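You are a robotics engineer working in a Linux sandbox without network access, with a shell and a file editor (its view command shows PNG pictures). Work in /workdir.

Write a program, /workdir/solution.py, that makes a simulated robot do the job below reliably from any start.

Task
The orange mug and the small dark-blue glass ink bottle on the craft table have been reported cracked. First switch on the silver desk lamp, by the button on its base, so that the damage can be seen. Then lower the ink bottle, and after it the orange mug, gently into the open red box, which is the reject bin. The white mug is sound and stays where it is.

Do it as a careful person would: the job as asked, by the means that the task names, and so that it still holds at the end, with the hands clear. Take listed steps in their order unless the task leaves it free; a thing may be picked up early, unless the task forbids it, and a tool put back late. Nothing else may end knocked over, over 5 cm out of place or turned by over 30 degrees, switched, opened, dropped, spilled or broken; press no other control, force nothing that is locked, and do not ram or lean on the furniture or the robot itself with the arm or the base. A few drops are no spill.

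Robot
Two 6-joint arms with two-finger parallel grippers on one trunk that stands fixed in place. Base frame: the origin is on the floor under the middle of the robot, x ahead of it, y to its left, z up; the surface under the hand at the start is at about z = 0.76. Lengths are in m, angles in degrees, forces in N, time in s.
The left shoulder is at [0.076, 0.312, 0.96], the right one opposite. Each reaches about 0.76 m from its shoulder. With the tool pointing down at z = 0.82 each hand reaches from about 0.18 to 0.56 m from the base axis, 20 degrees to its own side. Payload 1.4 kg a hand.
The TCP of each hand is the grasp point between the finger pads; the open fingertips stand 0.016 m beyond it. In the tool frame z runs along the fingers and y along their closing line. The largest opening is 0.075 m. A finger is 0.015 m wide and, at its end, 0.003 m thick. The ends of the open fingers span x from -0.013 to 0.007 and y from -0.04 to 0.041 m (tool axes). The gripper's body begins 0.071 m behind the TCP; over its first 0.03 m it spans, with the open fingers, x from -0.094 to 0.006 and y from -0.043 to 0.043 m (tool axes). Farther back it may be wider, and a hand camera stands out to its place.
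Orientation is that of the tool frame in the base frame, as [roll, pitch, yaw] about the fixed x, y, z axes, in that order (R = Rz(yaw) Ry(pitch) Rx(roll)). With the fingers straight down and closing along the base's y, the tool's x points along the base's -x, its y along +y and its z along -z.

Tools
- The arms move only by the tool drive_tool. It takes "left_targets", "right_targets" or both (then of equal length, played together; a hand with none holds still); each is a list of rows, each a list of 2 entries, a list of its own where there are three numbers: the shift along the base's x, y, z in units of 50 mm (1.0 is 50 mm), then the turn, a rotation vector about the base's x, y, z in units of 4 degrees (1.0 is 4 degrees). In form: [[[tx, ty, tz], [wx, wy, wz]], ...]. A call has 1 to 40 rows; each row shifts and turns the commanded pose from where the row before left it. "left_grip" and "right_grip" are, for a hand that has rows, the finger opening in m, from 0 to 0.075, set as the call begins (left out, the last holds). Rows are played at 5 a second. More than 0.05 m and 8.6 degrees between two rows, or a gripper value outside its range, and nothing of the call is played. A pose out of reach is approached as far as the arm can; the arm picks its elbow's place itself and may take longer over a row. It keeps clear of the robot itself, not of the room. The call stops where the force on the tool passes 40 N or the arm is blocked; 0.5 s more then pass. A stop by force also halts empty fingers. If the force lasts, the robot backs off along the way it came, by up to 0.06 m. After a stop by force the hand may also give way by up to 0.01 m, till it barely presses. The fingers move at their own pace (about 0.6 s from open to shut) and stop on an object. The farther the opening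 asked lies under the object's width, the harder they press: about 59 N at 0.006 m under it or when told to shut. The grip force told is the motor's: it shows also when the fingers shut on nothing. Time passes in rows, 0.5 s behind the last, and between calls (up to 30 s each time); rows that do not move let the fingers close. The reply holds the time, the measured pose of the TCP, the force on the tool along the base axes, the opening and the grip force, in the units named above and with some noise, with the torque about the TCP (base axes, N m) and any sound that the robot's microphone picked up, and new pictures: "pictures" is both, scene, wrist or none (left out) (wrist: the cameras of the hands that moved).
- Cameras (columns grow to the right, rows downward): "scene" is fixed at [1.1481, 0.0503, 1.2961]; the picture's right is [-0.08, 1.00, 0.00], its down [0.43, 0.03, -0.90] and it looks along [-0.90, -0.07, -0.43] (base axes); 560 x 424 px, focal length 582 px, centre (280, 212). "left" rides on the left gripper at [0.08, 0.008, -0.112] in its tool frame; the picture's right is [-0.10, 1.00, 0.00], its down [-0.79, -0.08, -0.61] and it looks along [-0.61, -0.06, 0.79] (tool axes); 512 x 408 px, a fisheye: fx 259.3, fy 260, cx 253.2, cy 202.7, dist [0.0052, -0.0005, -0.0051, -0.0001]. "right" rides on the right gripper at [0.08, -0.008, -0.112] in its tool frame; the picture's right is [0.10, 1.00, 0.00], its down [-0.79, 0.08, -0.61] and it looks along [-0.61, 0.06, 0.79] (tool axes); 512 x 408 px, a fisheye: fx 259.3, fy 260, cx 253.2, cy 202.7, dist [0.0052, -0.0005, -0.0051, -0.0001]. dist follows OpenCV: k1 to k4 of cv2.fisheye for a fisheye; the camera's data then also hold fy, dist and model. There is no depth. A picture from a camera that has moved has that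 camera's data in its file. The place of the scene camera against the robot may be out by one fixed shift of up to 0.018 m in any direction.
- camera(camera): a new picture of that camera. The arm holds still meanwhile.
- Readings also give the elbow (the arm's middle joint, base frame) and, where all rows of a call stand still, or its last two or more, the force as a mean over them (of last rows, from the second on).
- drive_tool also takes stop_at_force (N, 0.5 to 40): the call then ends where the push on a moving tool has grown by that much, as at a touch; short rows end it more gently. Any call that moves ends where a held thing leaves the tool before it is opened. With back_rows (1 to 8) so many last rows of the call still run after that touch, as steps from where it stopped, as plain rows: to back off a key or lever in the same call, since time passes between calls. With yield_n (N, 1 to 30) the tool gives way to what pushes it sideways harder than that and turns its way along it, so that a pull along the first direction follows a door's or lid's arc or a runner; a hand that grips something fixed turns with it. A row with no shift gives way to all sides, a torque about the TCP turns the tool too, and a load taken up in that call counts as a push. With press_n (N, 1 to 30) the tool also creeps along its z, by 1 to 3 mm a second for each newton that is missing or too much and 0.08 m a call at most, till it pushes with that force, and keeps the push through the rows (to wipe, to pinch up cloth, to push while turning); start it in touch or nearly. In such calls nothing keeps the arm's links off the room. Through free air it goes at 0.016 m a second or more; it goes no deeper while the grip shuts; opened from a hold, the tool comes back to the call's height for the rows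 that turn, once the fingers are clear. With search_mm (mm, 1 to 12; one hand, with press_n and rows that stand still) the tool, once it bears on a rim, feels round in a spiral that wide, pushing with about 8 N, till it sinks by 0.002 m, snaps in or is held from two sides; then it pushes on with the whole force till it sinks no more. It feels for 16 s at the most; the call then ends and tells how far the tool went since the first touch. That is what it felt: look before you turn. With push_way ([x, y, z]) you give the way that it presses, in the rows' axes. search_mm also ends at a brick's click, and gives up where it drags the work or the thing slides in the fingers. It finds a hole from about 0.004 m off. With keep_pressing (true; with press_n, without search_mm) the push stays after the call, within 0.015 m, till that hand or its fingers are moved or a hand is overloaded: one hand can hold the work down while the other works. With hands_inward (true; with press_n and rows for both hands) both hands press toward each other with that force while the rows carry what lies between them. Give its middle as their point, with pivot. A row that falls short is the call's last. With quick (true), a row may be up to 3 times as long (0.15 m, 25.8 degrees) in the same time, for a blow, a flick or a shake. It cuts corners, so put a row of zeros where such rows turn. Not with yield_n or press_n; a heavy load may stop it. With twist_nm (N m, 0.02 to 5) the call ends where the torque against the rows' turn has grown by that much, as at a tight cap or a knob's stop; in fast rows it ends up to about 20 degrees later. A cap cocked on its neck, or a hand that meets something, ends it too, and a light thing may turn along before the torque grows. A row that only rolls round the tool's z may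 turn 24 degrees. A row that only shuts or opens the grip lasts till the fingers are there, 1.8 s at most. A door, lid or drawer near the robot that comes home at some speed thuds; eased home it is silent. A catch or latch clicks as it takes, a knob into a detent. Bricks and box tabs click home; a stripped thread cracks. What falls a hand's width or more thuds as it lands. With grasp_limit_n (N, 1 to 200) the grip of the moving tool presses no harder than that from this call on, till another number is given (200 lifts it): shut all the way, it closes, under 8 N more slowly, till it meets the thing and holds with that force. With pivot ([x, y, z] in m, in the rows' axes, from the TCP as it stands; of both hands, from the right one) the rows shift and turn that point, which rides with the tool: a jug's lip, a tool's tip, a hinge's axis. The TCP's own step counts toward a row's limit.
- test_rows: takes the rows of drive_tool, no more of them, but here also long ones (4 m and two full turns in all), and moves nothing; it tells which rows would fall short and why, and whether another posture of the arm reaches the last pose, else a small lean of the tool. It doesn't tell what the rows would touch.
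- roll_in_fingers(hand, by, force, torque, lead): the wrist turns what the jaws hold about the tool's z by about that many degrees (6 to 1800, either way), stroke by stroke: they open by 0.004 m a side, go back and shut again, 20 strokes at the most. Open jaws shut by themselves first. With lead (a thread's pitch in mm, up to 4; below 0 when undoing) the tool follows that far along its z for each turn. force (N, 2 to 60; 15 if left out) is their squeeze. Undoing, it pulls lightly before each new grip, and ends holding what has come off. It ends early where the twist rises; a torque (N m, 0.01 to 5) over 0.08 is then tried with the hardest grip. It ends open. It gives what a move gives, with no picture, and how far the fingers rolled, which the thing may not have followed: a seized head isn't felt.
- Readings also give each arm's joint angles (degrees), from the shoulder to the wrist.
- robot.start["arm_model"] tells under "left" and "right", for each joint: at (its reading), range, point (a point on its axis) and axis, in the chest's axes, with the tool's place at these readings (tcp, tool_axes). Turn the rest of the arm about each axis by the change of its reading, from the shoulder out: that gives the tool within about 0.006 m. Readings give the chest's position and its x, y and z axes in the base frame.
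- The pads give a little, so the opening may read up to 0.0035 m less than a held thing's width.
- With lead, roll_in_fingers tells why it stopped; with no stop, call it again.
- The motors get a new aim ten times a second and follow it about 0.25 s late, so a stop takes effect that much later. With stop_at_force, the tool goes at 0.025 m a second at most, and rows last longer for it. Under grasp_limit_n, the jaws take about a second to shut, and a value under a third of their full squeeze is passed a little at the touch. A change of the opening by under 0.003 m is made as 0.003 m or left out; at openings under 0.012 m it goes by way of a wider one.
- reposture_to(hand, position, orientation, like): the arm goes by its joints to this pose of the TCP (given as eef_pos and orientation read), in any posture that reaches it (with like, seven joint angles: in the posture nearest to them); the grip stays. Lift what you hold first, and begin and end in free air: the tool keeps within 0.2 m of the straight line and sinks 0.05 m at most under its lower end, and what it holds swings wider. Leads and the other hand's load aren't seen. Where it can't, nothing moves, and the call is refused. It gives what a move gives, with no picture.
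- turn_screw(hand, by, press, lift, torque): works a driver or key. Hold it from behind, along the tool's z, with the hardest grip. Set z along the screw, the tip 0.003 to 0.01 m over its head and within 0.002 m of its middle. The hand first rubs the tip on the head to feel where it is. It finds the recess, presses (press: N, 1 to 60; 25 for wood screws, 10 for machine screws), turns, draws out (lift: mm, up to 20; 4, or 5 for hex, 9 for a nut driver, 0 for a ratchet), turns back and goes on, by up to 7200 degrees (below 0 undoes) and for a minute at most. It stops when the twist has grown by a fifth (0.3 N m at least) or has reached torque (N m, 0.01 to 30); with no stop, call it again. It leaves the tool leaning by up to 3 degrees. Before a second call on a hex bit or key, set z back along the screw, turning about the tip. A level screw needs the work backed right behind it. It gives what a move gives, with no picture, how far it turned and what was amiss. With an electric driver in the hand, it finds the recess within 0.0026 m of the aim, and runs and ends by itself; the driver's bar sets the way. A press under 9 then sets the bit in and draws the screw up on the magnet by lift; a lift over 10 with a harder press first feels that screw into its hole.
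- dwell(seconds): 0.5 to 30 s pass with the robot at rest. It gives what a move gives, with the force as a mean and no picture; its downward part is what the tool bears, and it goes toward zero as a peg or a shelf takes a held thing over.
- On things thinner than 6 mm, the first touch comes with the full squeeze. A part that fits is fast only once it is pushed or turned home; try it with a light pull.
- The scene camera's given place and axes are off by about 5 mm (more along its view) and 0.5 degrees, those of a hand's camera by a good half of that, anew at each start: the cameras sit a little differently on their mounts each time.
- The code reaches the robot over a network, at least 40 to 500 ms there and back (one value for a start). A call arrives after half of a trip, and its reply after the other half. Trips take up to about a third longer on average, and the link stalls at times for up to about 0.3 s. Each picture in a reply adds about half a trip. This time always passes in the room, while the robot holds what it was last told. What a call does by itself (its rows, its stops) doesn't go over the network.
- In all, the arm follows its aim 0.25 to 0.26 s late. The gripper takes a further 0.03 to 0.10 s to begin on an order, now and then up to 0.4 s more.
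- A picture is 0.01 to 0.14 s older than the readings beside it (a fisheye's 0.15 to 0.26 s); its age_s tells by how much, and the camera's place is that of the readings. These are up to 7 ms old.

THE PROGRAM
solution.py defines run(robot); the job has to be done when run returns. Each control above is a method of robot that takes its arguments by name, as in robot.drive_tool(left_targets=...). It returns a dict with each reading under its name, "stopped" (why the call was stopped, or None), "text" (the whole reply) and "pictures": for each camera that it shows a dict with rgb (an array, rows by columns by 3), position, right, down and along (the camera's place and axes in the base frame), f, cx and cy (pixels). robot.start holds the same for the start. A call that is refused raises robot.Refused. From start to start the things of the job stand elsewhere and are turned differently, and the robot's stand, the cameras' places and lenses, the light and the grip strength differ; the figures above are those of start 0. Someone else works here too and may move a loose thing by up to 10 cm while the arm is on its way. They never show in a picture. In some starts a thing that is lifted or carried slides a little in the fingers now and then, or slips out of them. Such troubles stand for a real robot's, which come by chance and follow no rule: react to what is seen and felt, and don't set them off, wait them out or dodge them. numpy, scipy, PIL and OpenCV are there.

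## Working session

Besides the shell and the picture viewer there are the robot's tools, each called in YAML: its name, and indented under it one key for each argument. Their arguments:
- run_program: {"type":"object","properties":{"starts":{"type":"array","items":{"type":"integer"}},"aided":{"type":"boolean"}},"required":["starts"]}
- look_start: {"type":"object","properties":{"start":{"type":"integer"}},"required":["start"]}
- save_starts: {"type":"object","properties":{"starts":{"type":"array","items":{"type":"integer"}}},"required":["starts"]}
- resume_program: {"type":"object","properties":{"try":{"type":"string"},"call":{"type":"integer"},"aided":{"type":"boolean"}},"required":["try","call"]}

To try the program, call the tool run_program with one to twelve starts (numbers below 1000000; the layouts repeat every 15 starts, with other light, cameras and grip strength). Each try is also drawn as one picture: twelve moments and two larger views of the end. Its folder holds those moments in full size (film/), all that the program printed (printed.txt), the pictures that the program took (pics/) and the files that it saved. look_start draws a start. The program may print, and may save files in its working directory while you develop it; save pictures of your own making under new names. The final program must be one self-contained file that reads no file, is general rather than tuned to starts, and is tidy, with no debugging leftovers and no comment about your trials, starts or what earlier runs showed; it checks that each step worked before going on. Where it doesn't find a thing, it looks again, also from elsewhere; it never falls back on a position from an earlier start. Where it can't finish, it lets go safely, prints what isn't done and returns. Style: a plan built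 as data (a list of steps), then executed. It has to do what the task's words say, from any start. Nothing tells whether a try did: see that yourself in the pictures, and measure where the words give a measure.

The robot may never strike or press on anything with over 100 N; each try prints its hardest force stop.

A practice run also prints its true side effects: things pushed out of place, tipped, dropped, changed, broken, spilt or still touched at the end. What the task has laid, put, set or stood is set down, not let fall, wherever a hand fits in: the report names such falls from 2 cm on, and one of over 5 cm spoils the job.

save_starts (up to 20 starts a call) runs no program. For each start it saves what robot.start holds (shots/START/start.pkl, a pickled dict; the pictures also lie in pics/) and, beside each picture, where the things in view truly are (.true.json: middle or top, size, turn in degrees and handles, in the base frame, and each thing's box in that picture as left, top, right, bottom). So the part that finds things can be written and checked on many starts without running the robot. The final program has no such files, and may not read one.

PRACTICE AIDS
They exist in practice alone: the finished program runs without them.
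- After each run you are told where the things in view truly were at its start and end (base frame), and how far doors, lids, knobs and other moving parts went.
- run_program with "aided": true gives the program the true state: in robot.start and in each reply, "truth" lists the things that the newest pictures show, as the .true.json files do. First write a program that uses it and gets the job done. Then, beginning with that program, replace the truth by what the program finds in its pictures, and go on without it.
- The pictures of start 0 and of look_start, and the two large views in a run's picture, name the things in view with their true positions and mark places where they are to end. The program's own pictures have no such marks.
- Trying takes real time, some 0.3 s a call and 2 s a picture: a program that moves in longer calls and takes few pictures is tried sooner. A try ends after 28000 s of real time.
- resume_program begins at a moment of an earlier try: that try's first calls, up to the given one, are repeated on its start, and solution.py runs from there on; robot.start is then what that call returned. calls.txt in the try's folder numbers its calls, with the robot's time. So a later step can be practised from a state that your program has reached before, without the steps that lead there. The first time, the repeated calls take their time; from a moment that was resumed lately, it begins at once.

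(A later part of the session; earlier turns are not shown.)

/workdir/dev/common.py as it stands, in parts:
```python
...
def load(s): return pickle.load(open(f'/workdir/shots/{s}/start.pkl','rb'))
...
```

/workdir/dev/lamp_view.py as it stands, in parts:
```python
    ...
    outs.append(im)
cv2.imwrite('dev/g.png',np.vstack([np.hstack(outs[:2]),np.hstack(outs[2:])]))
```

```bash
cd /workdir; R=runs/003_start0; ls $R $R/pics $R/film; cat $R/calls.txt | cut -c1-200; grep -E "err mm|heard|stopped|dict_keys" $R/printed.txt; python3 - <<'E'
import cv2,glob,numpy as np
R='runs/003_start0'
fs=sorted(glob.glob(R+'/pics/*.png')); print(fs)
E
```

```text
runs/003_start0:
calls.txt
film
film.png
log.pkl
pics
printed.txt
solution.py

runs/003_start0/film:
00_0s.png
01_4s.png
02_4s.png
03_11s.png
04_13s.png
05_15s.png
06_15s.png
07_18s.png
08_22s.png
09_25s.png
10_25s.png
11_25s.png

runs/003_start0/pics:
000_left.json
000_left.png
000_right.json
000_right.png
000_scene.json
000_scene.png
002_right.json
002_right.png
002_scene.json
002_scene.png
007_left.json
007_left.png
007_scene.json
007_scene.png
008_left.json
008_left.png
008_scene.json
008_scene.png
009_left.json
009_left.png
009_scene.json
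009_scene.png
010_left.json
010_left.png
010_scene.json
010_scene.png
013_left.json
013_left.png
013_scene.json
013_scene.png
014_left.json
014_left.png
014_scene.json
014_scene.png
015_right.json
015_right.png
1 1.8 s drive_tool
2 4.1 s drive_tool
3 5.1 s drive_tool
4 6.0 s drive_tool
5 6.9 s drive_tool
6 8.2 s drive_tool
7 10.9 s drive_tool
8 12.9 s drive_tool
9 14.6 s drive_tool
10 17.9 s drive_tool
11 19.5 s drive_tool
12 20.8 s drive_tool
13 22.3 s drive_tool
14 24.8 s drive_tool
15 25.1 s camera
r up t 1.8 err mm [ 0.5  0.3 -3.1] deg [-0.1  0.5  0.1] F [-2.0, -1.7, -3.2] gap 0.075 0.1 q [10.5, 2.0, 0.0, 93.2, 75.2, 90.1, 0.4] None
r survey t 4.1 err mm [-3.1 -1.9  1.1] deg [0.  0.3 0.2] F [-2.5, -1.5, -1.7] gap 0.075 0.1 q [41.7, 5.3, 0.0, 87.9, 65.4, 102.5, 29.1] None
dict_keys(['stopped', 'text', 'clock', 'left_eef_pos', 'left_orientation', 'left_force', 'left_mean force', 'left_wrist_torque', 'left_finger_gap', 'left_grasp_force', 'left_joint angles', 'left_elbow', 'right_eef_pos', 'right_orientation', 'right_force', 'right_mean force', 'right_wrist_torque', 'right_finger_gap', 'right_grasp_force', 'right_joint angles', 'right_elbow', "right joints allow a turn about the tool's z of", 'chest position', 'chest axes', 'truth', 'pictures'])
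still t 5.1 err mm [-2.9 -2.1  1.1] deg [0.  0.3 0.2] F [-2.2, -2.5, -1.4] gap 0.075 0.0 q [41.7, 5.3, 0.0, 87.9, 65.4, 102.5, 29.1] None
still t 6.0 err mm [-2.8 -2.1  1.2] deg [0.  0.3 0.1] F [-1.8, -1.8, -1.6] gap 0.075 0.1 q [41.7, 5.3, 0.0, 87.8, 65.4, 102.5, 29.1] None
still t 6.9 err mm [-2.8 -2.1  1.2] deg [0.  0.3 0.1] F [-1.9, -1.3, -1.6] gap 0.075 0.0 q [41.7, 5.3, 0.0, 87.8, 65.4, 102.5, 29.1] None
l back t 8.2 err mm [-0.4  2.8  2.2] deg [0.4 0.1 0. ] F [3.1, 4.1, 2.5] gap 0.075 0.1 q [-31.4, -12.1, 0.0, 118.5, 60.5, 82.6, -30.6] None
l survey t 10.9 err mm [-5.2  2.  -1.4] deg [ 0.1  0.7 -0.3] F [-2.8, 2.0, -1.1] gap 0.0 43.6 q [20.8, -10.3, 0.0, 130.5, 36.9, 108.8, 36.6] None
l near t 12.9 err mm [-5.5  0.4  0.6] deg [0.4 0.1 0.2] F [-4.0, 0.5, -0.1] gap 0.0 43.5 q [16.3, 11.8, 0.0, 121.4, 22.2, 107.6, 32.5] None
l over t 14.6 err mm [-5.5  1.3  1.4] deg [0.5 0.2 0.2] F [-3.2, 0.2, 0.9] gap 0.0 43.9 q [14.8, 21.3, 0.0, 117.7, 15.9, 107.0, 31.1] None
l press t 17.9 err mm [ 1.7 -1.1 27.9] deg [ 0.3 -0.9 -0.1] F [0.1, -0.1, 1.7] gap 0.0 43.8 q [14.9, 26.0, 0.0, 119.3, 8.4, 107.1, 30.8] stopped in row 12 (left hand): the force on the tool changed by as much as was asked; the commanded pose now lies on the row's line, as far along as the tool got
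heard: click
stopped in row 12 (left hand): the force on the tool changed by as much as was asked; the commanded pose now lies on the row's line, as far along as the tool got
still t 19.5 err mm [ 1.7 -1.1 27.9] deg [ 0.4 -1.  -0.1] F [-0.6, 0.3, 2.8] gap 0.0 43.8 q [14.9, 26.0, 0.0, 119.3, 8.4, 107.1, 30.8] None
still t 20.8 err mm [ 1.7 -1.1 27.9] deg [ 0.4 -1.  -0.1] F [-0.1, 0.4, 2.3] gap 0.0 43.8 q [14.9, 26.0, 0.0, 119.3, 8.4, 107.1, 30.8] None
l up t 22.3 err mm [ 0.2 -0.8 19.2] deg [ 0.5 -0.4 -0.2] F [1.2, 0.7, -2.0] gap 0.0 43.3 q [14.9, 20.4, 0.0, 115.7, 18.2, 107.1, 30.7] None
l back t 24.8 err mm [ 4.4 -2.4 25.1] deg [ 0.4 -1.6  0.2] F [2.5, -0.8, 1.3] gap 0.0 43.8 q [10.9, -15.2, 0.0, 132.4, 35.0, 105.5, 27.2] None
['runs/003_start0/pics/000_left.png', 'runs/003_start0/pics/000_right.png', 'runs/003_start0/pics/000_scene.png', 'runs/003_start0/pics/002_right.png', 'runs/003_start0/pics/002_scene.png', 'runs/003_start0/pics/007_left.png', 'runs/003_start0/pics/007_scene.png', 'runs/003_start0/pics/008_left.png', 'runs/003_start0/pics/008_scene.png', 'runs/003_start0/pics/009_left.png', 'runs/003_start0/pics/009_scene.png', 'runs/003_start0/pics/010_left.png', 'runs/003_start0/pics/010_scene.png', 'runs/003_start0/pics/013_left.png', 'runs/003_start0/pics/013_scene.png', 'runs/003_start0/pics/014_left.png', 'runs/003_start0/pics/014_scene.png', 'runs/003_start0/pics/015_right.png']
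```

```bash
cd /workdir; cat > dev/sheet.py <<'E'
import cv2,sys,numpy as np
# sheet.py cols scale files...
cols=int(sys.argv[1]); sc=float(sys.argv[2]); ims=[]
for f in sys.argv[3:]:
    im=cv2.imread(f); im=cv2.resize(im,(int(512*sc),int(408*sc)),interpolation=cv2.INTER_AREA)
    cv2.putText(im,'/'.join(f.split('/')[-3::2]).replace('.png',''),(3,14),0,0.45,(0,255,255),1); ims.append(im)
while len(ims)%cols: ims.append(ims[0]*0)
cv2.imwrite('dev/g.png',np.vstack([np.hstack(ims[i:i+cols]) for i in range(0,len(ims),cols)]))
E
P=runs/003_start0/pics; python3 dev/sheet.py 3 1 $P/002_right.png $P/007_left.png $P/008_left.png $P/009_left.png $P/010_left.png $P/014_left.png $P/010_scene.png $P/014_scene.png $P/015_right.png
```

```text
(no output)
```

View /workdir/dev/g.png

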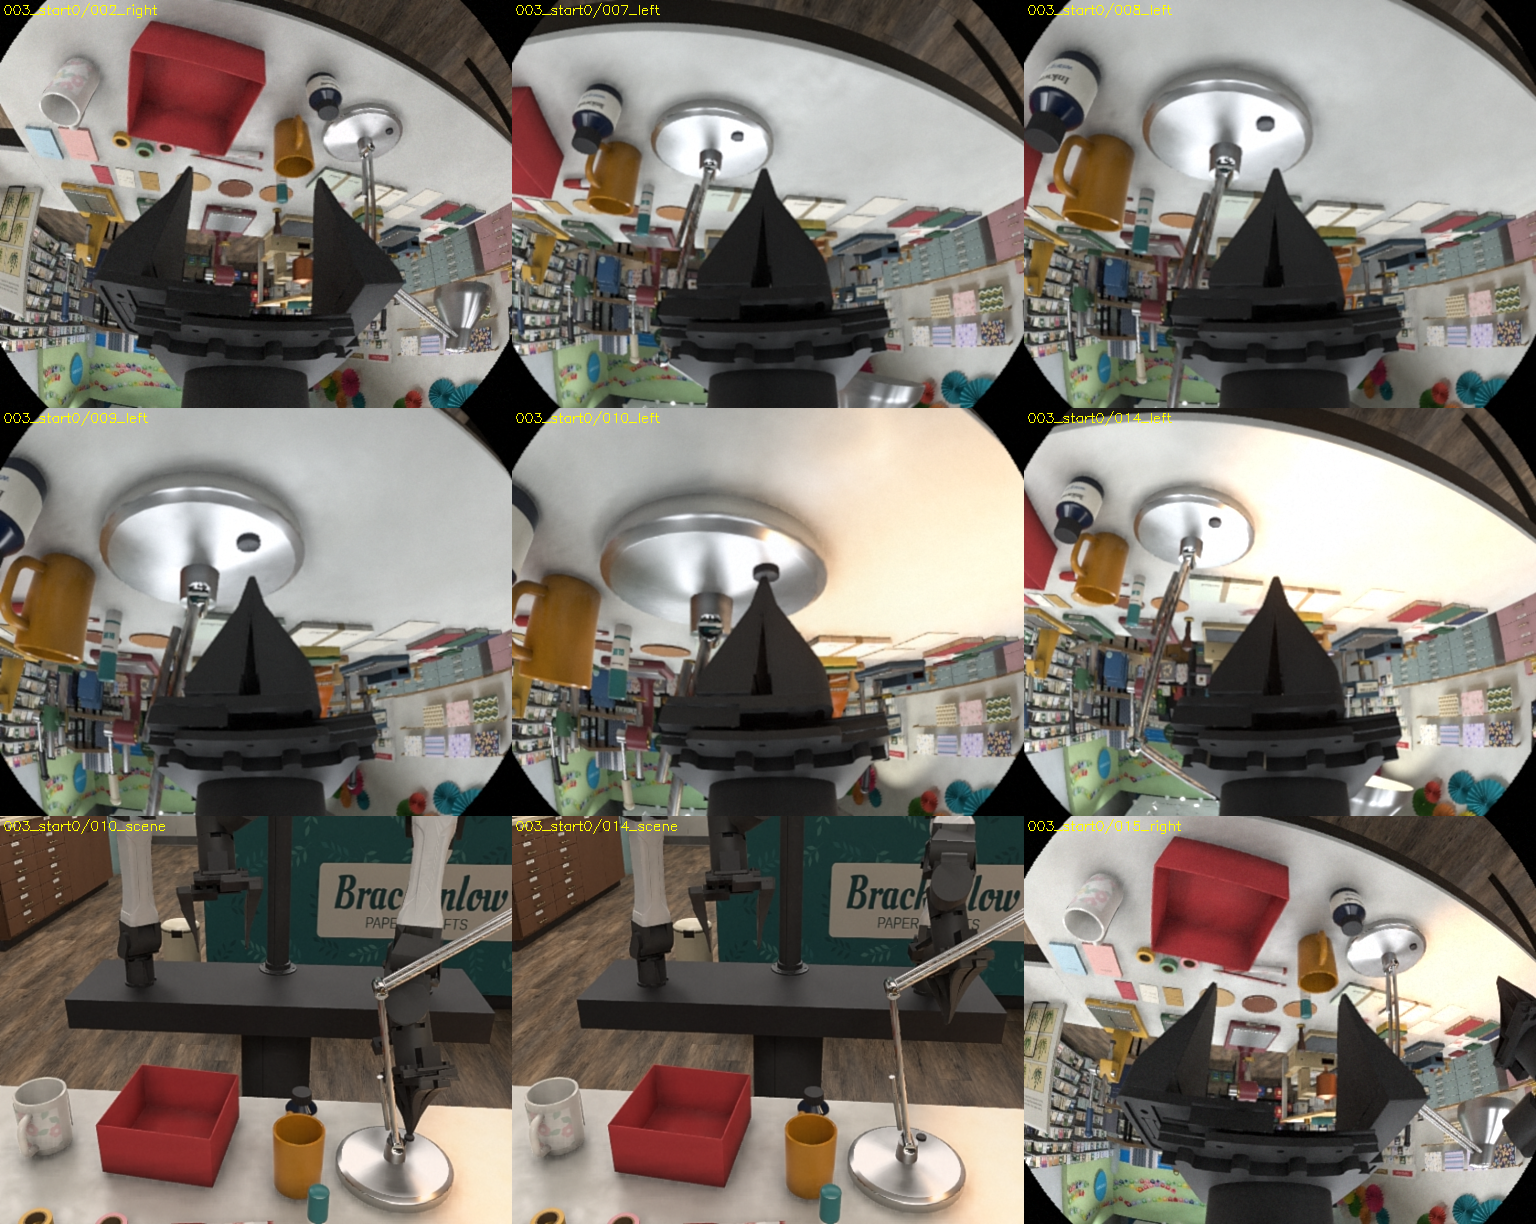

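```bash
cd /workdir; cat > solution.py <<'E'
import numpy as np, pickle
from scipy.spatial.transform import Rotation as Rot
def tool(yaw,tilt):
    return Rot.from_euler('z',yaw,degrees=True)*Rot.from_euler('y',-tilt,degrees=True)*Rot.from_matrix(np.diag([-1.,1,-1]))
def run(robot):
    s=robot.start; log=[]
    cmd={h:[np.array(s[h+'_eef_pos']),Rot.from_euler('xyz',s[h+'_orientation'],degrees=True)] for h in('left','right')}
    T={}
    def upd(r):
        for t in r.get('truth') or []: T[t['name']]=t
    upd(s)
    def show(tag,h,r):
        upd(r)
        R=Rot.from_euler('xyz',r[h+'_orientation'],degrees=True)
        print(tag,'t',r['clock'],'pos',r[h+'_eef_pos'],'err mm',((np.array(r[h+'_eef_pos'])-cmd[h][0])*1000).round(1),'deg',(R*cmd[h][1].inv()).as_rotvec(degrees=True).round(1),'F',r[h+'_force'],r.get(h+'_mean force'),'gap',r[h+'_finger_gap'],r[h+'_grasp_force'],(r['stopped'] or '')[:90],[l for l in r['text'].split('\n') if l.startswith('heard')])
        if r.get('pictures'): print('      ',[(n,T[n]['centre'],T[n]['tilt']) for n in('blue ink bottle','gift mug','open gift box')])
        log.append((tag,r)); pickle.dump(log,open('log.pkl','wb'))
    def go(tag,h,p,R,step=0.03,hold=0,**k):
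        p=np.array(p,float); dp=p-cmd[h][0]; dw=(R*cmd[h][1].inv()).as_rotvec(degrees=True)
        n=max(1,int(np.ceil(max(np.linalg.norm(dp)/step,np.linalg.norm(dw)/6))))
        rows=[[list(dp/n/0.05),list(dw/n/4)]]*n+[[[0,0,0],[0,0,0]]]*hold
        r=robot.drive_tool(**{h+'_targets':rows},**k); p0=cmd[h][0]; cmd[h]=[p,R]
        if r['stopped']:
            u=dp/np.linalg.norm(dp); cmd[h][0]=p0+u*((np.array(r[h+'_eef_pos'])-p0)@u)
        show(tag,h,r); return r
    h='right'; Z=np.array([0,0,1.])
    go('r up',h,[0.33,-0.25,1.02],tool(10,10))
    go('r survey',h,[0.33,-0.08,1.03],tool(10,25),hold=2,pictures='both')
    b=np.array(T['blue ink bottle']['centre']); b[2]=0.787; R=tool(35,22)
    f=Rot.from_euler('z',35,degrees=True).apply([1,0,0]); g=b-f*0.006
    go('b high',h,g+0.13*Z-0.04*f,R,hold=2,pictures='both')
    go('b near',h,g+0.07*Z-0.01*f,R,hold=2,pictures='both')
    go('b at',h,g,R,step=0.015,hold=2,pictures='both')
    go('b shut',h,g,R,hold=6,right_grip=0.0,grasp_limit_n=30,pictures='both')
    go('b lift',h,g+0.02*Z,R,step=0.01,hold=3,pictures='both')
    go('b lift',h,g+0.12*Z,R,step=0.02,hold=3,pictures='both')
    c=np.array(T['open gift box']['centre']); Rb=Rot.from_euler('z',(T['open gift box']['yaw']+45)%90-45,degrees=True)
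    q=c+Rb.apply([-0.025,-0.03,0]); q[2]=0.787; R=tool(10,22)
    go('b over',h,q+0.12*Z,R,hold=3,pictures='both')
    go('b in',h,q+0.03*Z,R,step=0.015,hold=3,pictures='both')
    r=go('b down',h,q-0.02*Z,R,step=0.004,stop_at_force=4,pictures='both'); print(r['text'])
    go('b open',h,*cmd[h],hold=3,right_grip=0.068,pictures='both')
    go('b out',h,q+0.16*Z,R,step=0.02,hold=2,pictures='both',)
    m=T['gift mug']; a=np.radians(m['yaw']); mc=np.array(m['centre'])-0.0195*np.array([np.cos(a),np.sin(a),0]); mc[2]=0.838
    yaw=40; R=tool(yaw,30); Rz=Rot.from_euler('z',yaw,degrees=True); g=mc+Rz.apply([-0.004,-0.033,0])
    go('m high',h,g+0.12*Z-Rz.apply([0.04,0,0]),R,hold=2,pictures='both',right_grip=0.04)
    go('m near',h,g+0.055*Z,R,hold=2,pictures='both')
    go('m at',h,g,R,step=0.015,hold=2,pictures='both')
    go('m shut',h,g,R,hold=6,right_grip=0.0,grasp_limit_n=200,pictures='both')
    go('m lift',h,g+0.02*Z,R,step=0.01,hold=3,pictures='both')
    go('m lift',h,g+0.12*Z,R,step=0.02,hold=3,pictures='both')
    q=c+Rb.apply([0.03,0.03,0]); q[2]=0.838; yaw=20; R=tool(yaw,30); Rz=Rot.from_euler('z',yaw,degrees=True); q=q+Rz.apply([-0.004,-0.033,0])
    go('m over',h,q+0.12*Z,R,hold=3,pictures='both')
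    go('m in',h,q+0.035*Z,R,step=0.015,hold=3,pictures='both')
    go('m down',h,q-0.02*Z,R,step=0.004,stop_at_force=4,pictures='both')
    go('m open',h,*cmd[h],hold=3,right_grip=0.03,pictures='both')
    go('m out',h,q+0.1*Z,R,step=0.02,hold=2,pictures='both')
    go('r survey',h,[0.33,-0.08,1.03],tool(10,25),hold=2,pictures='both',right_grip=0.075)
E
```

```text
(no output)
```

run_program:
  starts: [0]
  aided: true

```text
start 0: the program ran to its end; ended at 58 s after 25 calls; force stops 0; side effects: gift box open was pushed out of place; picture: runs/004_start0/film.png
truly, at the start (base frame, m): desk lamp switch middle [0.453, 0.227, 0.782], slid to -0.0 (shut 0.0, open 0.002); blue ink bottle middle [0.42, 0.06, 0.794], turned -90.0 degrees; open gift box middle [0.466, -0.138, 0.8], turned 173.0 degrees; gift mug middle [0.523, 0.052, 0.805], turned -167.0 degrees; transfer mug middle [0.499, -0.34, 0.805], turned 0.0 degrees; roll of washi tape middle [0.65, -0.28, 0.767], turned -90.0 degrees; roll of washi tape middle [0.65, -0.18, 0.767], turned -90.0 degrees; roll of washi tape middle [0.68, -0.23, 0.767], turned -90.0 degrees; memo pad middle [0.69, -0.4, 0.764], turned -91.0 degrees; lid middle [0.42, 0.06, 0.823], turned -90.0 degrees; desk lamp middle [0.5, 0.299, 0.988], turned -180.0 degrees; marker pen middle [0.64, -0.04, 0.769], turned -82.0 degrees; memo pad middle [0.7, -0.51, 0.764], turned -94.0 degrees
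truly, at the end (base frame, m): desk lamp switch middle [0.453, 0.227, 0.782], slid to -0.0 (shut 0.0, open 0.002); blue ink bottle middle [0.434, -0.233, 0.798], turned -127.0 degrees; open gift box middle [0.462, -0.216, 0.8], turned 163.0 degrees; gift mug middle [0.538, 0.03, 0.805], turned -139.0 degrees; lid middle [0.434, -0.233, 0.827], turned -127.0 degrees; desk lamp middle [0.5, 0.299, 0.988], turned -180.0 degrees; transfer mug middle [0.495, -0.349, 0.805], turned 6.0 degrees; marker pen middle [0.64, -0.04, 0.769], turned -82.0 degrees; glue stick middle [0.66, 0.08, 0.808], turned -90.0 degrees; roll of washi tape middle [0.65, -0.18, 0.767], turned -90.0 degrees; pencil middle [0.685, -0.04, 0.764], turned -95.0 degrees
truly, parts that move: desk lamp switch slides from 0 (shut) to 2 (open) mm: -0 at the start, -0 to -0 on the way, -0 at the end
t mug', [0.515, 0.038, 0.806], 4), ('open gift box', [0.464, -0.145, 0.8], 0)]
m lift t 42.6 pos [0.5476, 0.0176, 0.8655] err mm [-12.5 -10.9   7.5] deg [-0.6  0.9 -0.2] F [-6.2, -3.7, -2.2] [-7.96, -4.9, -3.23] gap 0.0031 58.4  []
       [('blue ink bottle', [0.44, -0.168, 0.798], 0), ('gift mug', [0.509, 0.031, 0.806], 2), ('open gift box', [0.464, -0.145, 0.8], 0)]
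m lift t 44.0 pos [0.5428, 0.015, 0.901] err mm [-17.3 -13.5 -57. ] deg [-1.5  2.2 -0.1] F [0.2, 0.6, -1.6] None gap 0.0029 58.8  []
       [('blue ink bottle', [0.44, -0.168, 0.798], 0), ('gift mug', [0.525, 0.032, 0.85], 15), ('open gift box', [0.464, -0.145, 0.8], 0)]
m over t 45.2 pos [0.5472, 0.0157, 0.9001] err mm [ -8.2   2.5 -57.9] deg [-0.9  1.5 19.7] F [3.3, 1.9, 0.3] None gap 0.0 43.9 stopped in row 1 (right hand): the held thing left the tool; the commanded pose is now the []
       [('blue ink bottle', [0.44, -0.168, 0.798], 0), ('gift mug', [0.538, 0.03, 0.805], 0), ('open gift box', [0.464, -0.145, 0.8], 0)]
m in t 49.3 pos [0.5103, -0.1256, 0.8304] err mm [  3.3  18.7 -42.6] deg [ 1.4 -1.9 20.6] F [4.0, 3.4, 2.8] [4.5, 4.08, 2.47] gap 0.0 43.8  []
       [('blue ink bottle', [0.433, -0.228, 0.798], 0), ('gift mug', [0.538, 0.03, 0.805], 0), ('open gift box', [0.46, -0.21, 0.8], 0)]
m down t 50.8 pos [0.5121, -0.1224, 0.83] err mm [ 5.1 21.9  0. ] deg [ 2.2 -2.8 20.9] F [0.1, -0.5, -0.5] None gap 0.0 44.6 stopped in row 4 (right hand): the force on the tool changed by as much as was asked; the  []
       [('blue ink bottle', [0.433, -0.228, 0.798], 0), ('gift mug', [0.538, 0.03, 0.805], 0), ('open gift box', [0.46, -0.21, 0.8], 0)]
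m open t 52.7 pos [0.5119, -0.1213, 0.8302] err mm [ 4.9 23.   0.2] deg [ 2.4 -2.8 20.9] F [-1.5, 0.3, -0.6] [-1.24, 0.1, -0.31] gap 0.0299 0.0  []
       [('blue ink bottle', [0.435, -0.232, 0.798], 0), ('gift mug', [0.538, 0.03, 0.805], 0), ('open gift box', [0.464, -0.216, 0.8], 0)]
m out t 55.2 pos [0.5081, -0.1241, 0.9281] err mm [ 1.1 20.2 -9.9] deg [ 1.9 -1.4 20.7] F [0.7, 0.5, -2.0] [1.25, 0.46, -2.2] gap 0.0299 0.0  []
       [('blue ink bottle', [0.434, -0.233, 0.798], 0), ('gift mug', [0.538, 0.03, 0.805], 0), ('open gift box', [0.462, -0.216, 0.8], 0)]
r survey t 57.8 pos [0.3329, -0.0596, 1.0246] err mm [ 2.9 20.4 -5.4] deg [ 2.7 -1.6 20.8] F [-1.0, -1.8, -2.9] [-1.2, -1.18, -3.69] gap 0.0743 0.0  []
       [('blue ink bottle', [0.434, -0.233, 0.798], 0), ('gift mug', [0.538, 0.03, 0.805], 0), ('open gift box', [0.462, -0.216, 0.8], 0)]
```

```bash
cd /workdir; R=runs/004_start0; cut -c1-260 $R/printed.txt | grep -E "err mm|^  " | head -44; P=$R/pics; python3 dev/sheet.py 4 0.8 $P/003_right.png $P/004_right.png $P/005_right.png $P/008_right.png $P/009_right.png $P/011_right.png $P/011_scene.png $P/014_right.png $P/015_right.png $P/016_right.png $P/017_right.png $P/017_scene.png $P/018_right.png $P/019_right.png $P/019_scene.png $P/020_right.png
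```

```text
r up t 1.8 pos [0.3304, -0.2497, 1.0168] err mm [ 0.4  0.3 -3.2] deg [-0.1  0.4  0.1] F [0.9, -1.5, -1.7] None gap 0.075 0.1  []
r survey t 4.1 pos [0.3275, -0.0819, 1.0308] err mm [-2.5 -1.9  0.8] deg [0.2 0.4 0.2] F [-2.7, -1.6, -2.3] [-3.11, -3.59, -3.3] gap 0.075 0.1  []
       [('blue ink bottle', [0.42, 0.06, 0.794], 0), ('gift mug', [0.523, 0.052, 0.805], 0), ('open gift box', [0.466, -0.138, 0.8], 0)]
b high t 6.5 pos [0.3799, 0.0297, 0.9198] err mm [-2.4 -3.9  2.8] deg [-0.2 -0.  -0.5] F [-3.2, -3.5, -1.2] [-4.69, -5.17, -1.67] gap 0.075 0.1  []
       [('blue ink bottle', [0.42, 0.06, 0.794], 0), ('gift mug', [0.523, 0.052, 0.805], 0), ('open gift box', [0.466, -0.138, 0.8], 0)]
b near t 8.4 pos [0.4031, 0.0473, 0.859] err mm [-3.8 -3.5  2. ] deg [-0.3  0.1 -0.2] F [-3.4, -3.9, 0.1] [-4.98, -4.93, -1.07] gap 0.075 0.0  []
       [('blue ink bottle', [0.42, 0.06, 0.794], 0), ('gift mug', [0.523, 0.052, 0.805], 0), ('open gift box', [0.466, -0.138, 0.8], 0)]
b at t 10.7 pos [0.4163, 0.0567, 0.7948] err mm [1.2 0.1 7.8] deg [ 0.4 -0.6 -0.2] F [-0.6, -0.4, 2.2] [-0.43, 0.3, 2.13] gap 0.075 0.0  []
       [('blue ink bottle', [0.42, 0.06, 0.794], 0), ('gift mug', [0.523, 0.052, 0.805], 0), ('open gift box', [0.466, -0.138, 0.8], 0)]
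b shut t 14.2 pos [0.4165, 0.0574, 0.7933] err mm [1.4 0.8 6.3] deg [ 0.3 -0.6 -0.1] F [1.8, 0.8, 2.2] [0.25, 0.72, 2.0] gap 0.0512 28.4  []
       [('blue ink bottle', [0.418, 0.064, 0.794], 0), ('gift mug', [0.523, 0.052, 0.805], 0), ('open gift box', [0.466, -0.138, 0.8], 0)]
b lift t 16.2 pos [0.4103, 0.0506, 0.7953] err mm [ -4.8  -6.  -11.7] deg [-1.4  1.1 -0.1] F [-0.4, -1.0, -2.7] [-1.26, -0.95, -3.35] gap 0.0512 28.7  []
       [('blue ink bottle', [0.411, 0.058, 0.795], 2), ('gift mug', [0.523, 0.052, 0.805], 0), ('open gift box', [0.466, -0.138, 0.8], 0)]
b lift t 18.7 pos [0.4116, 0.0513, 0.8914] err mm [ -3.5  -5.3 -15.6] deg [-1.8  1.4 -0. ] F [-1.0, -0.5, -3.6] [-0.79, -1.12, -4.21] gap 0.0512 28.7  []
       [('blue ink bottle', [0.412, 0.059, 0.89], 3), ('gift mug', [0.523, 0.052, 0.805], 0), ('open gift box', [0.466, -0.138, 0.8], 0)]
b over t 21.8 pos [0.4345, -0.1667, 0.8992] err mm [-3.  -2.  -7.8] deg [-1.   1.6 -0.2] F [4.0, 1.9, 0.0] [5.31, 2.18, -0.51] gap 0.0512 28.6  []
       [('blue ink bottle', [0.438, -0.163, 0.902], 2), ('gift mug', [0.523, 0.052, 0.805], 0), ('open gift box', [0.466, -0.138, 0.8], 0)]
b in t 24.4 pos [0.4353, -0.1661, 0.8196] err mm [-2.2 -1.4  2.6] deg [-0.7  0.5 -0.1] F [0.4, -0.3, 0.9] [0.01, 0.24, 0.99] gap 0.0512 28.7  []
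       [('blue ink bottle', [0.439, -0.163, 0.823], 1), ('gift mug', [0.523, 0.052, 0.805], 0), ('open gift box', [0.466, -0.138, 0.8], 0)]
b down t 27.0 pos [0.4374, -0.1659, 0.7947] err mm [-0.1 -1.2  0. ] deg [-0.5 -0.1 -0.2] F [0.7, -0.3, -0.8] None gap 0.0512 28.3 stopped in row 9 (right hand): the force on the tool changed by as much as was asked; the  []
       [('blue ink bottle', [0.441, -0.162, 0.798], 0), ('gift mug', [0.523, 0.052, 0.805], 0), ('open gift box', [0.466, -0.139, 0.8], 0)]
b open t 28.9 pos [0.4377, -0.1654, 0.7948] err mm [ 0.2 -0.7  0.1] deg [-0.2 -0.1 -0.2] F [2.7, 1.6, 0.1] [2.42, 1.27, -0.05] gap 0.0682 0.0  []
       [('blue ink bottle', [0.44, -0.168, 0.798], 0), ('gift mug', [0.523, 0.052, 0.805], 0), ('open gift box', [0.464, -0.145, 0.8], 0)]
b out t 31.8 pos [0.4366, -0.1671, 0.9401] err mm [-0.9 -2.4 -6.9] deg [-0.5  0.6 -0.1] F [0.2, 0.2, -1.1] [-0.13, 0.29, -2.6] gap 0.0682 0.1  []
       [('blue ink bottle', [0.44, -0.168, 0.798], 0), ('gift mug', [0.523, 0.052, 0.805], 0), ('open gift box', [0.464, -0.145, 0.8], 0)]
m high t 34.5 pos [0.5306, 0.0002, 0.965] err mm [ 1.1 -2.6  7. ] deg [ 0.2 -0.8 -0.4] F [4.3, 3.1, 3.6] [-2.97, -1.87, -0.47] gap 0.0401 0.1  []
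       [('blue ink bottle', [0.44, -0.168, 0.798], 0), ('gift mug', [0.523, 0.052, 0.805], 0), ('open gift box', [0.464, -0.145, 0.8], 0)]
m near t 35.9 pos [0.5481, 0.0155, 0.905] err mm [-12. -13.  12.] deg [-0.8  0.9 -0.1] F [3.0, 1.1, 1.6] None gap 0.0401 0.0  []
       [('blue ink bottle', [0.44, -0.168, 0.798], 0), ('gift mug', [0.523, 0.052, 0.805], 0), ('open gift box', [0.464, -0.145, 0.8], 0)]
m at t 38.0 pos [0.556, 0.0225, 0.8631] err mm [-4.1 -6.  25.1] deg [ 1.  -1.8 -0.1] F [-12.0, -7.5, -0.9] [-4.38, -2.97, 1.87] gap 0.0401 0.7  []
       [('blue ink bottle', [0.44, -0.168, 0.798], 0), ('gift mug', [0.523, 0.052, 0.805], 0), ('open gift box', [0.464, -0.145, 0.8], 0)]
m shut t 40.5 pos [0.5546, 0.0225, 0.8617] err mm [-5.5 -6.  23.7] deg [ 1.  -1.4 -0. ] F [-7.2, -4.8, -0.2] [-7.92, -5.26, 0.19] gap 0.0032 59.3  []
       [('blue ink bottle', [0.44, -0.168, 0.798], 0), ('gift mug', [0.515, 0.038, 0.806], 4), ('open gift box', [0.464, -0.145, 0.8], 0)]
m lift t 42.6 pos [0.5476, 0.0176, 0.8655] err mm [-12.5 -10.9   7.5] deg [-0.6  0.9 -0.2] F [-6.2, -3.7, -2.2] [-7.96, -4.9, -3.23] gap 0.0031 58.4  []
       [('blue ink bottle', [0.44, -0.168, 0.798], 0), ('gift mug', [0.509, 0.031, 0.806], 2), ('open gift box', [0.464, -0.145, 0.8], 0)]
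m lift t 44.0 pos [0.5428, 0.015, 0.901] err mm [-17.3 -13.5 -57. ] deg [-1.5  2.2 -0.1] F [0.2, 0.6, -1.6] None gap 0.0029 58.8  []
       [('blue ink bottle', [0.44, -0.168, 0.798], 0), ('gift mug', [0.525, 0.032, 0.85], 15), ('open gift box', [0.464, -0.145, 0.8], 0)]
m over t 45.2 pos [0.5472, 0.0157, 0.9001] err mm [ -8.2   2.5 -57.9] deg [-0.9  1.5 19.7] F [3.3, 1.9, 0.3] None gap 0.0 43.9 stopped in row 1 (right hand): the held thing left the tool; the commanded pose is now the []
       [('blue ink bottle', [0.44, -0.168, 0.798], 0), ('gift mug', [0.538, 0.03, 0.805], 0), ('open gift box', [0.464, -0.145, 0.8], 0)]
m in t 49.3 pos [0.5103, -0.1256, 0.8304] err mm [  3.3  18.7 -42.6] deg [ 1.4 -1.9 20.6] F [4.0, 3.4, 2.8] [4.5, 4.08, 2.47] gap 0.0 43.8  []
       [('blue ink bottle', [0.433, -0.228, 0.798], 0), ('gift mug', [0.538, 0.03, 0.805], 0), ('open gift box', [0.46, -0.21, 0.8], 0)]
m down t 50.8 pos [0.5121, -0.1224, 0.83] err mm [ 5.1 21.9  0. ] deg [ 2.2 -2.8 20.9] F [0.1, -0.5, -0.5] None gap 0.0 44.6 stopped in row 4 (right hand): the force on the tool changed by as much as was asked; the  []
       [('blue ink bottle', [0.433, -0.228, 0.798], 0), ('gift mug', [0.538, 0.03, 0.805], 0), ('open gift box', [0.46, -0.21, 0.8], 0)]
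m open t 52.7 pos [0.5119, -0.1213, 0.8302] err mm [ 4.9 23.   0.2] deg [ 2.4 -2.8 20.9] F [-1.5, 0.3, -0.6] [-1.24, 0.1, -0.31] gap 0.0299 0.0  []
```

View /workdir/dev/g.png

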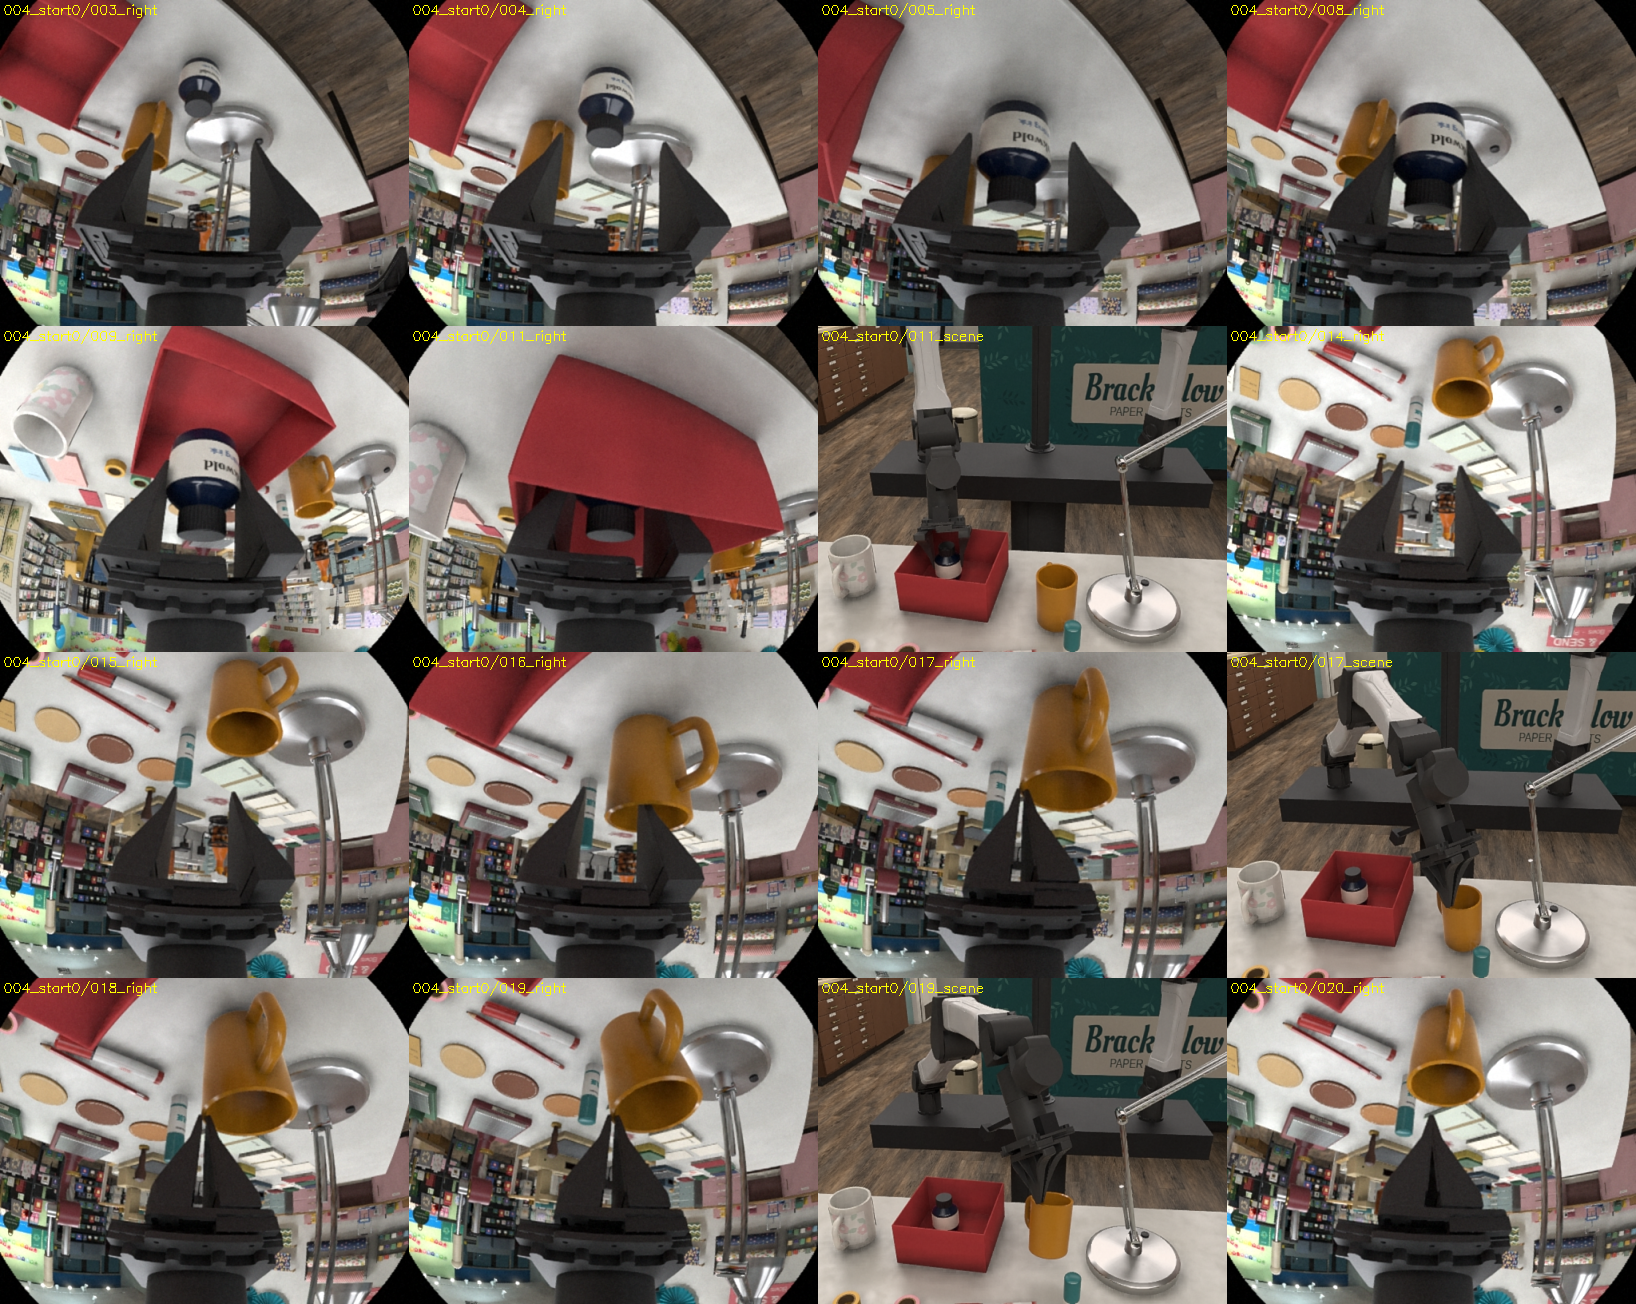

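```bash
cd /workdir; python3 - <<'E'
import cv2,numpy as np,pickle
def crop(f,x,y,w=200,h=200): return cv2.resize(cv2.imread(f)[y:y+h,x:x+w],(600,int(600*h/w)),interpolation=cv2.INTER_CUBIC)
a=[crop('runs/004_start0/pics/005_right.png',150,100),crop('runs/004_start0/pics/016_right.png',220,50),crop('runs/003_start0/pics/009_left.png',95,30,220,220)]
b=[crop('runs/004_start0/pics/004_right.png',170,60),crop('runs/003_start0/pics/002_right.png',250,50,170,170),crop('runs/003_start0/pics/010_left.png',170,110,160,160)]
cv2.imwrite('dev/g.png',np.vstack([np.hstack(a),np.hstack(b)]))
L=pickle.load(open('runs/004_start0/log.pkl','rb'))
for t,r in L:
    if t.startswith('m '): print(t,r['right_joint angles'],[l for l in r['text'].split('\n') if ':' not in l or l.startswith(('stopped','row','note'))], r['text'].split('\n')[-1][:250] if t in('m near','m over','m lift') else '')
E
```

```text
m high [32.0, 54.0, 0.0, 31.5, 63.8, 86.4, -6.7] [] 
m near [32.4, 68.1, 0.0, 17.5, 65.8, 86.5, -6.6] [] chest axes: [[1.0, 0.0, 0.0], [0.0, 1.0, 0.0], [0.0, 0.0, 1.0]]
m at [32.5, 60.4, 0.0, 43.3, 44.4, 86.3, -6.4] [] 
m shut [32.6, 60.6, 0.0, 43.2, 44.7, 86.3, -6.4] [] 
m lift [32.5, 62.0, 0.0, 38.8, 50.5, 86.3, -6.4] [] chest axes: [[1.0, 0.0, 0.0], [0.0, 1.0, 0.0], [0.0, 0.0, 1.0]]
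m lift [32.6, 68.7, 0.0, 16.9, 67.2, 86.4, -6.4] [] chest axes: [[1.0, 0.0, -0.0001], [0.0, 1.0, 0.0], [0.0001, 0.0, 1.0]]
m over [32.5, 67.5, 0.0, 19.6, 64.7, 86.6, -6.4] ['stopped in row 1 (right hand): the held thing left the tool; the commanded pose is now the measured one'] stopped in row 1 (right hand): the held thing left the tool; the commanded pose is now the measured one
m in [18.8, 35.6, 0.0, 95.7, 18.4, 78.4, -18.5] [] 
m down [18.9, 35.5, 0.0, 96.3, 16.7, 77.7, -18.4] ["stopped in row 4 (right hand): the force on the tool changed by as much as was asked; the commanded pose now lies on the row's line, as far along as the tool got"] 
m open [18.9, 35.6, 0.0, 96.3, 16.7, 77.5, -18.3] [] 
m out [18.9, 29.0, 0.0, 82.6, 38.5, 77.9, -18.3] [] 
```

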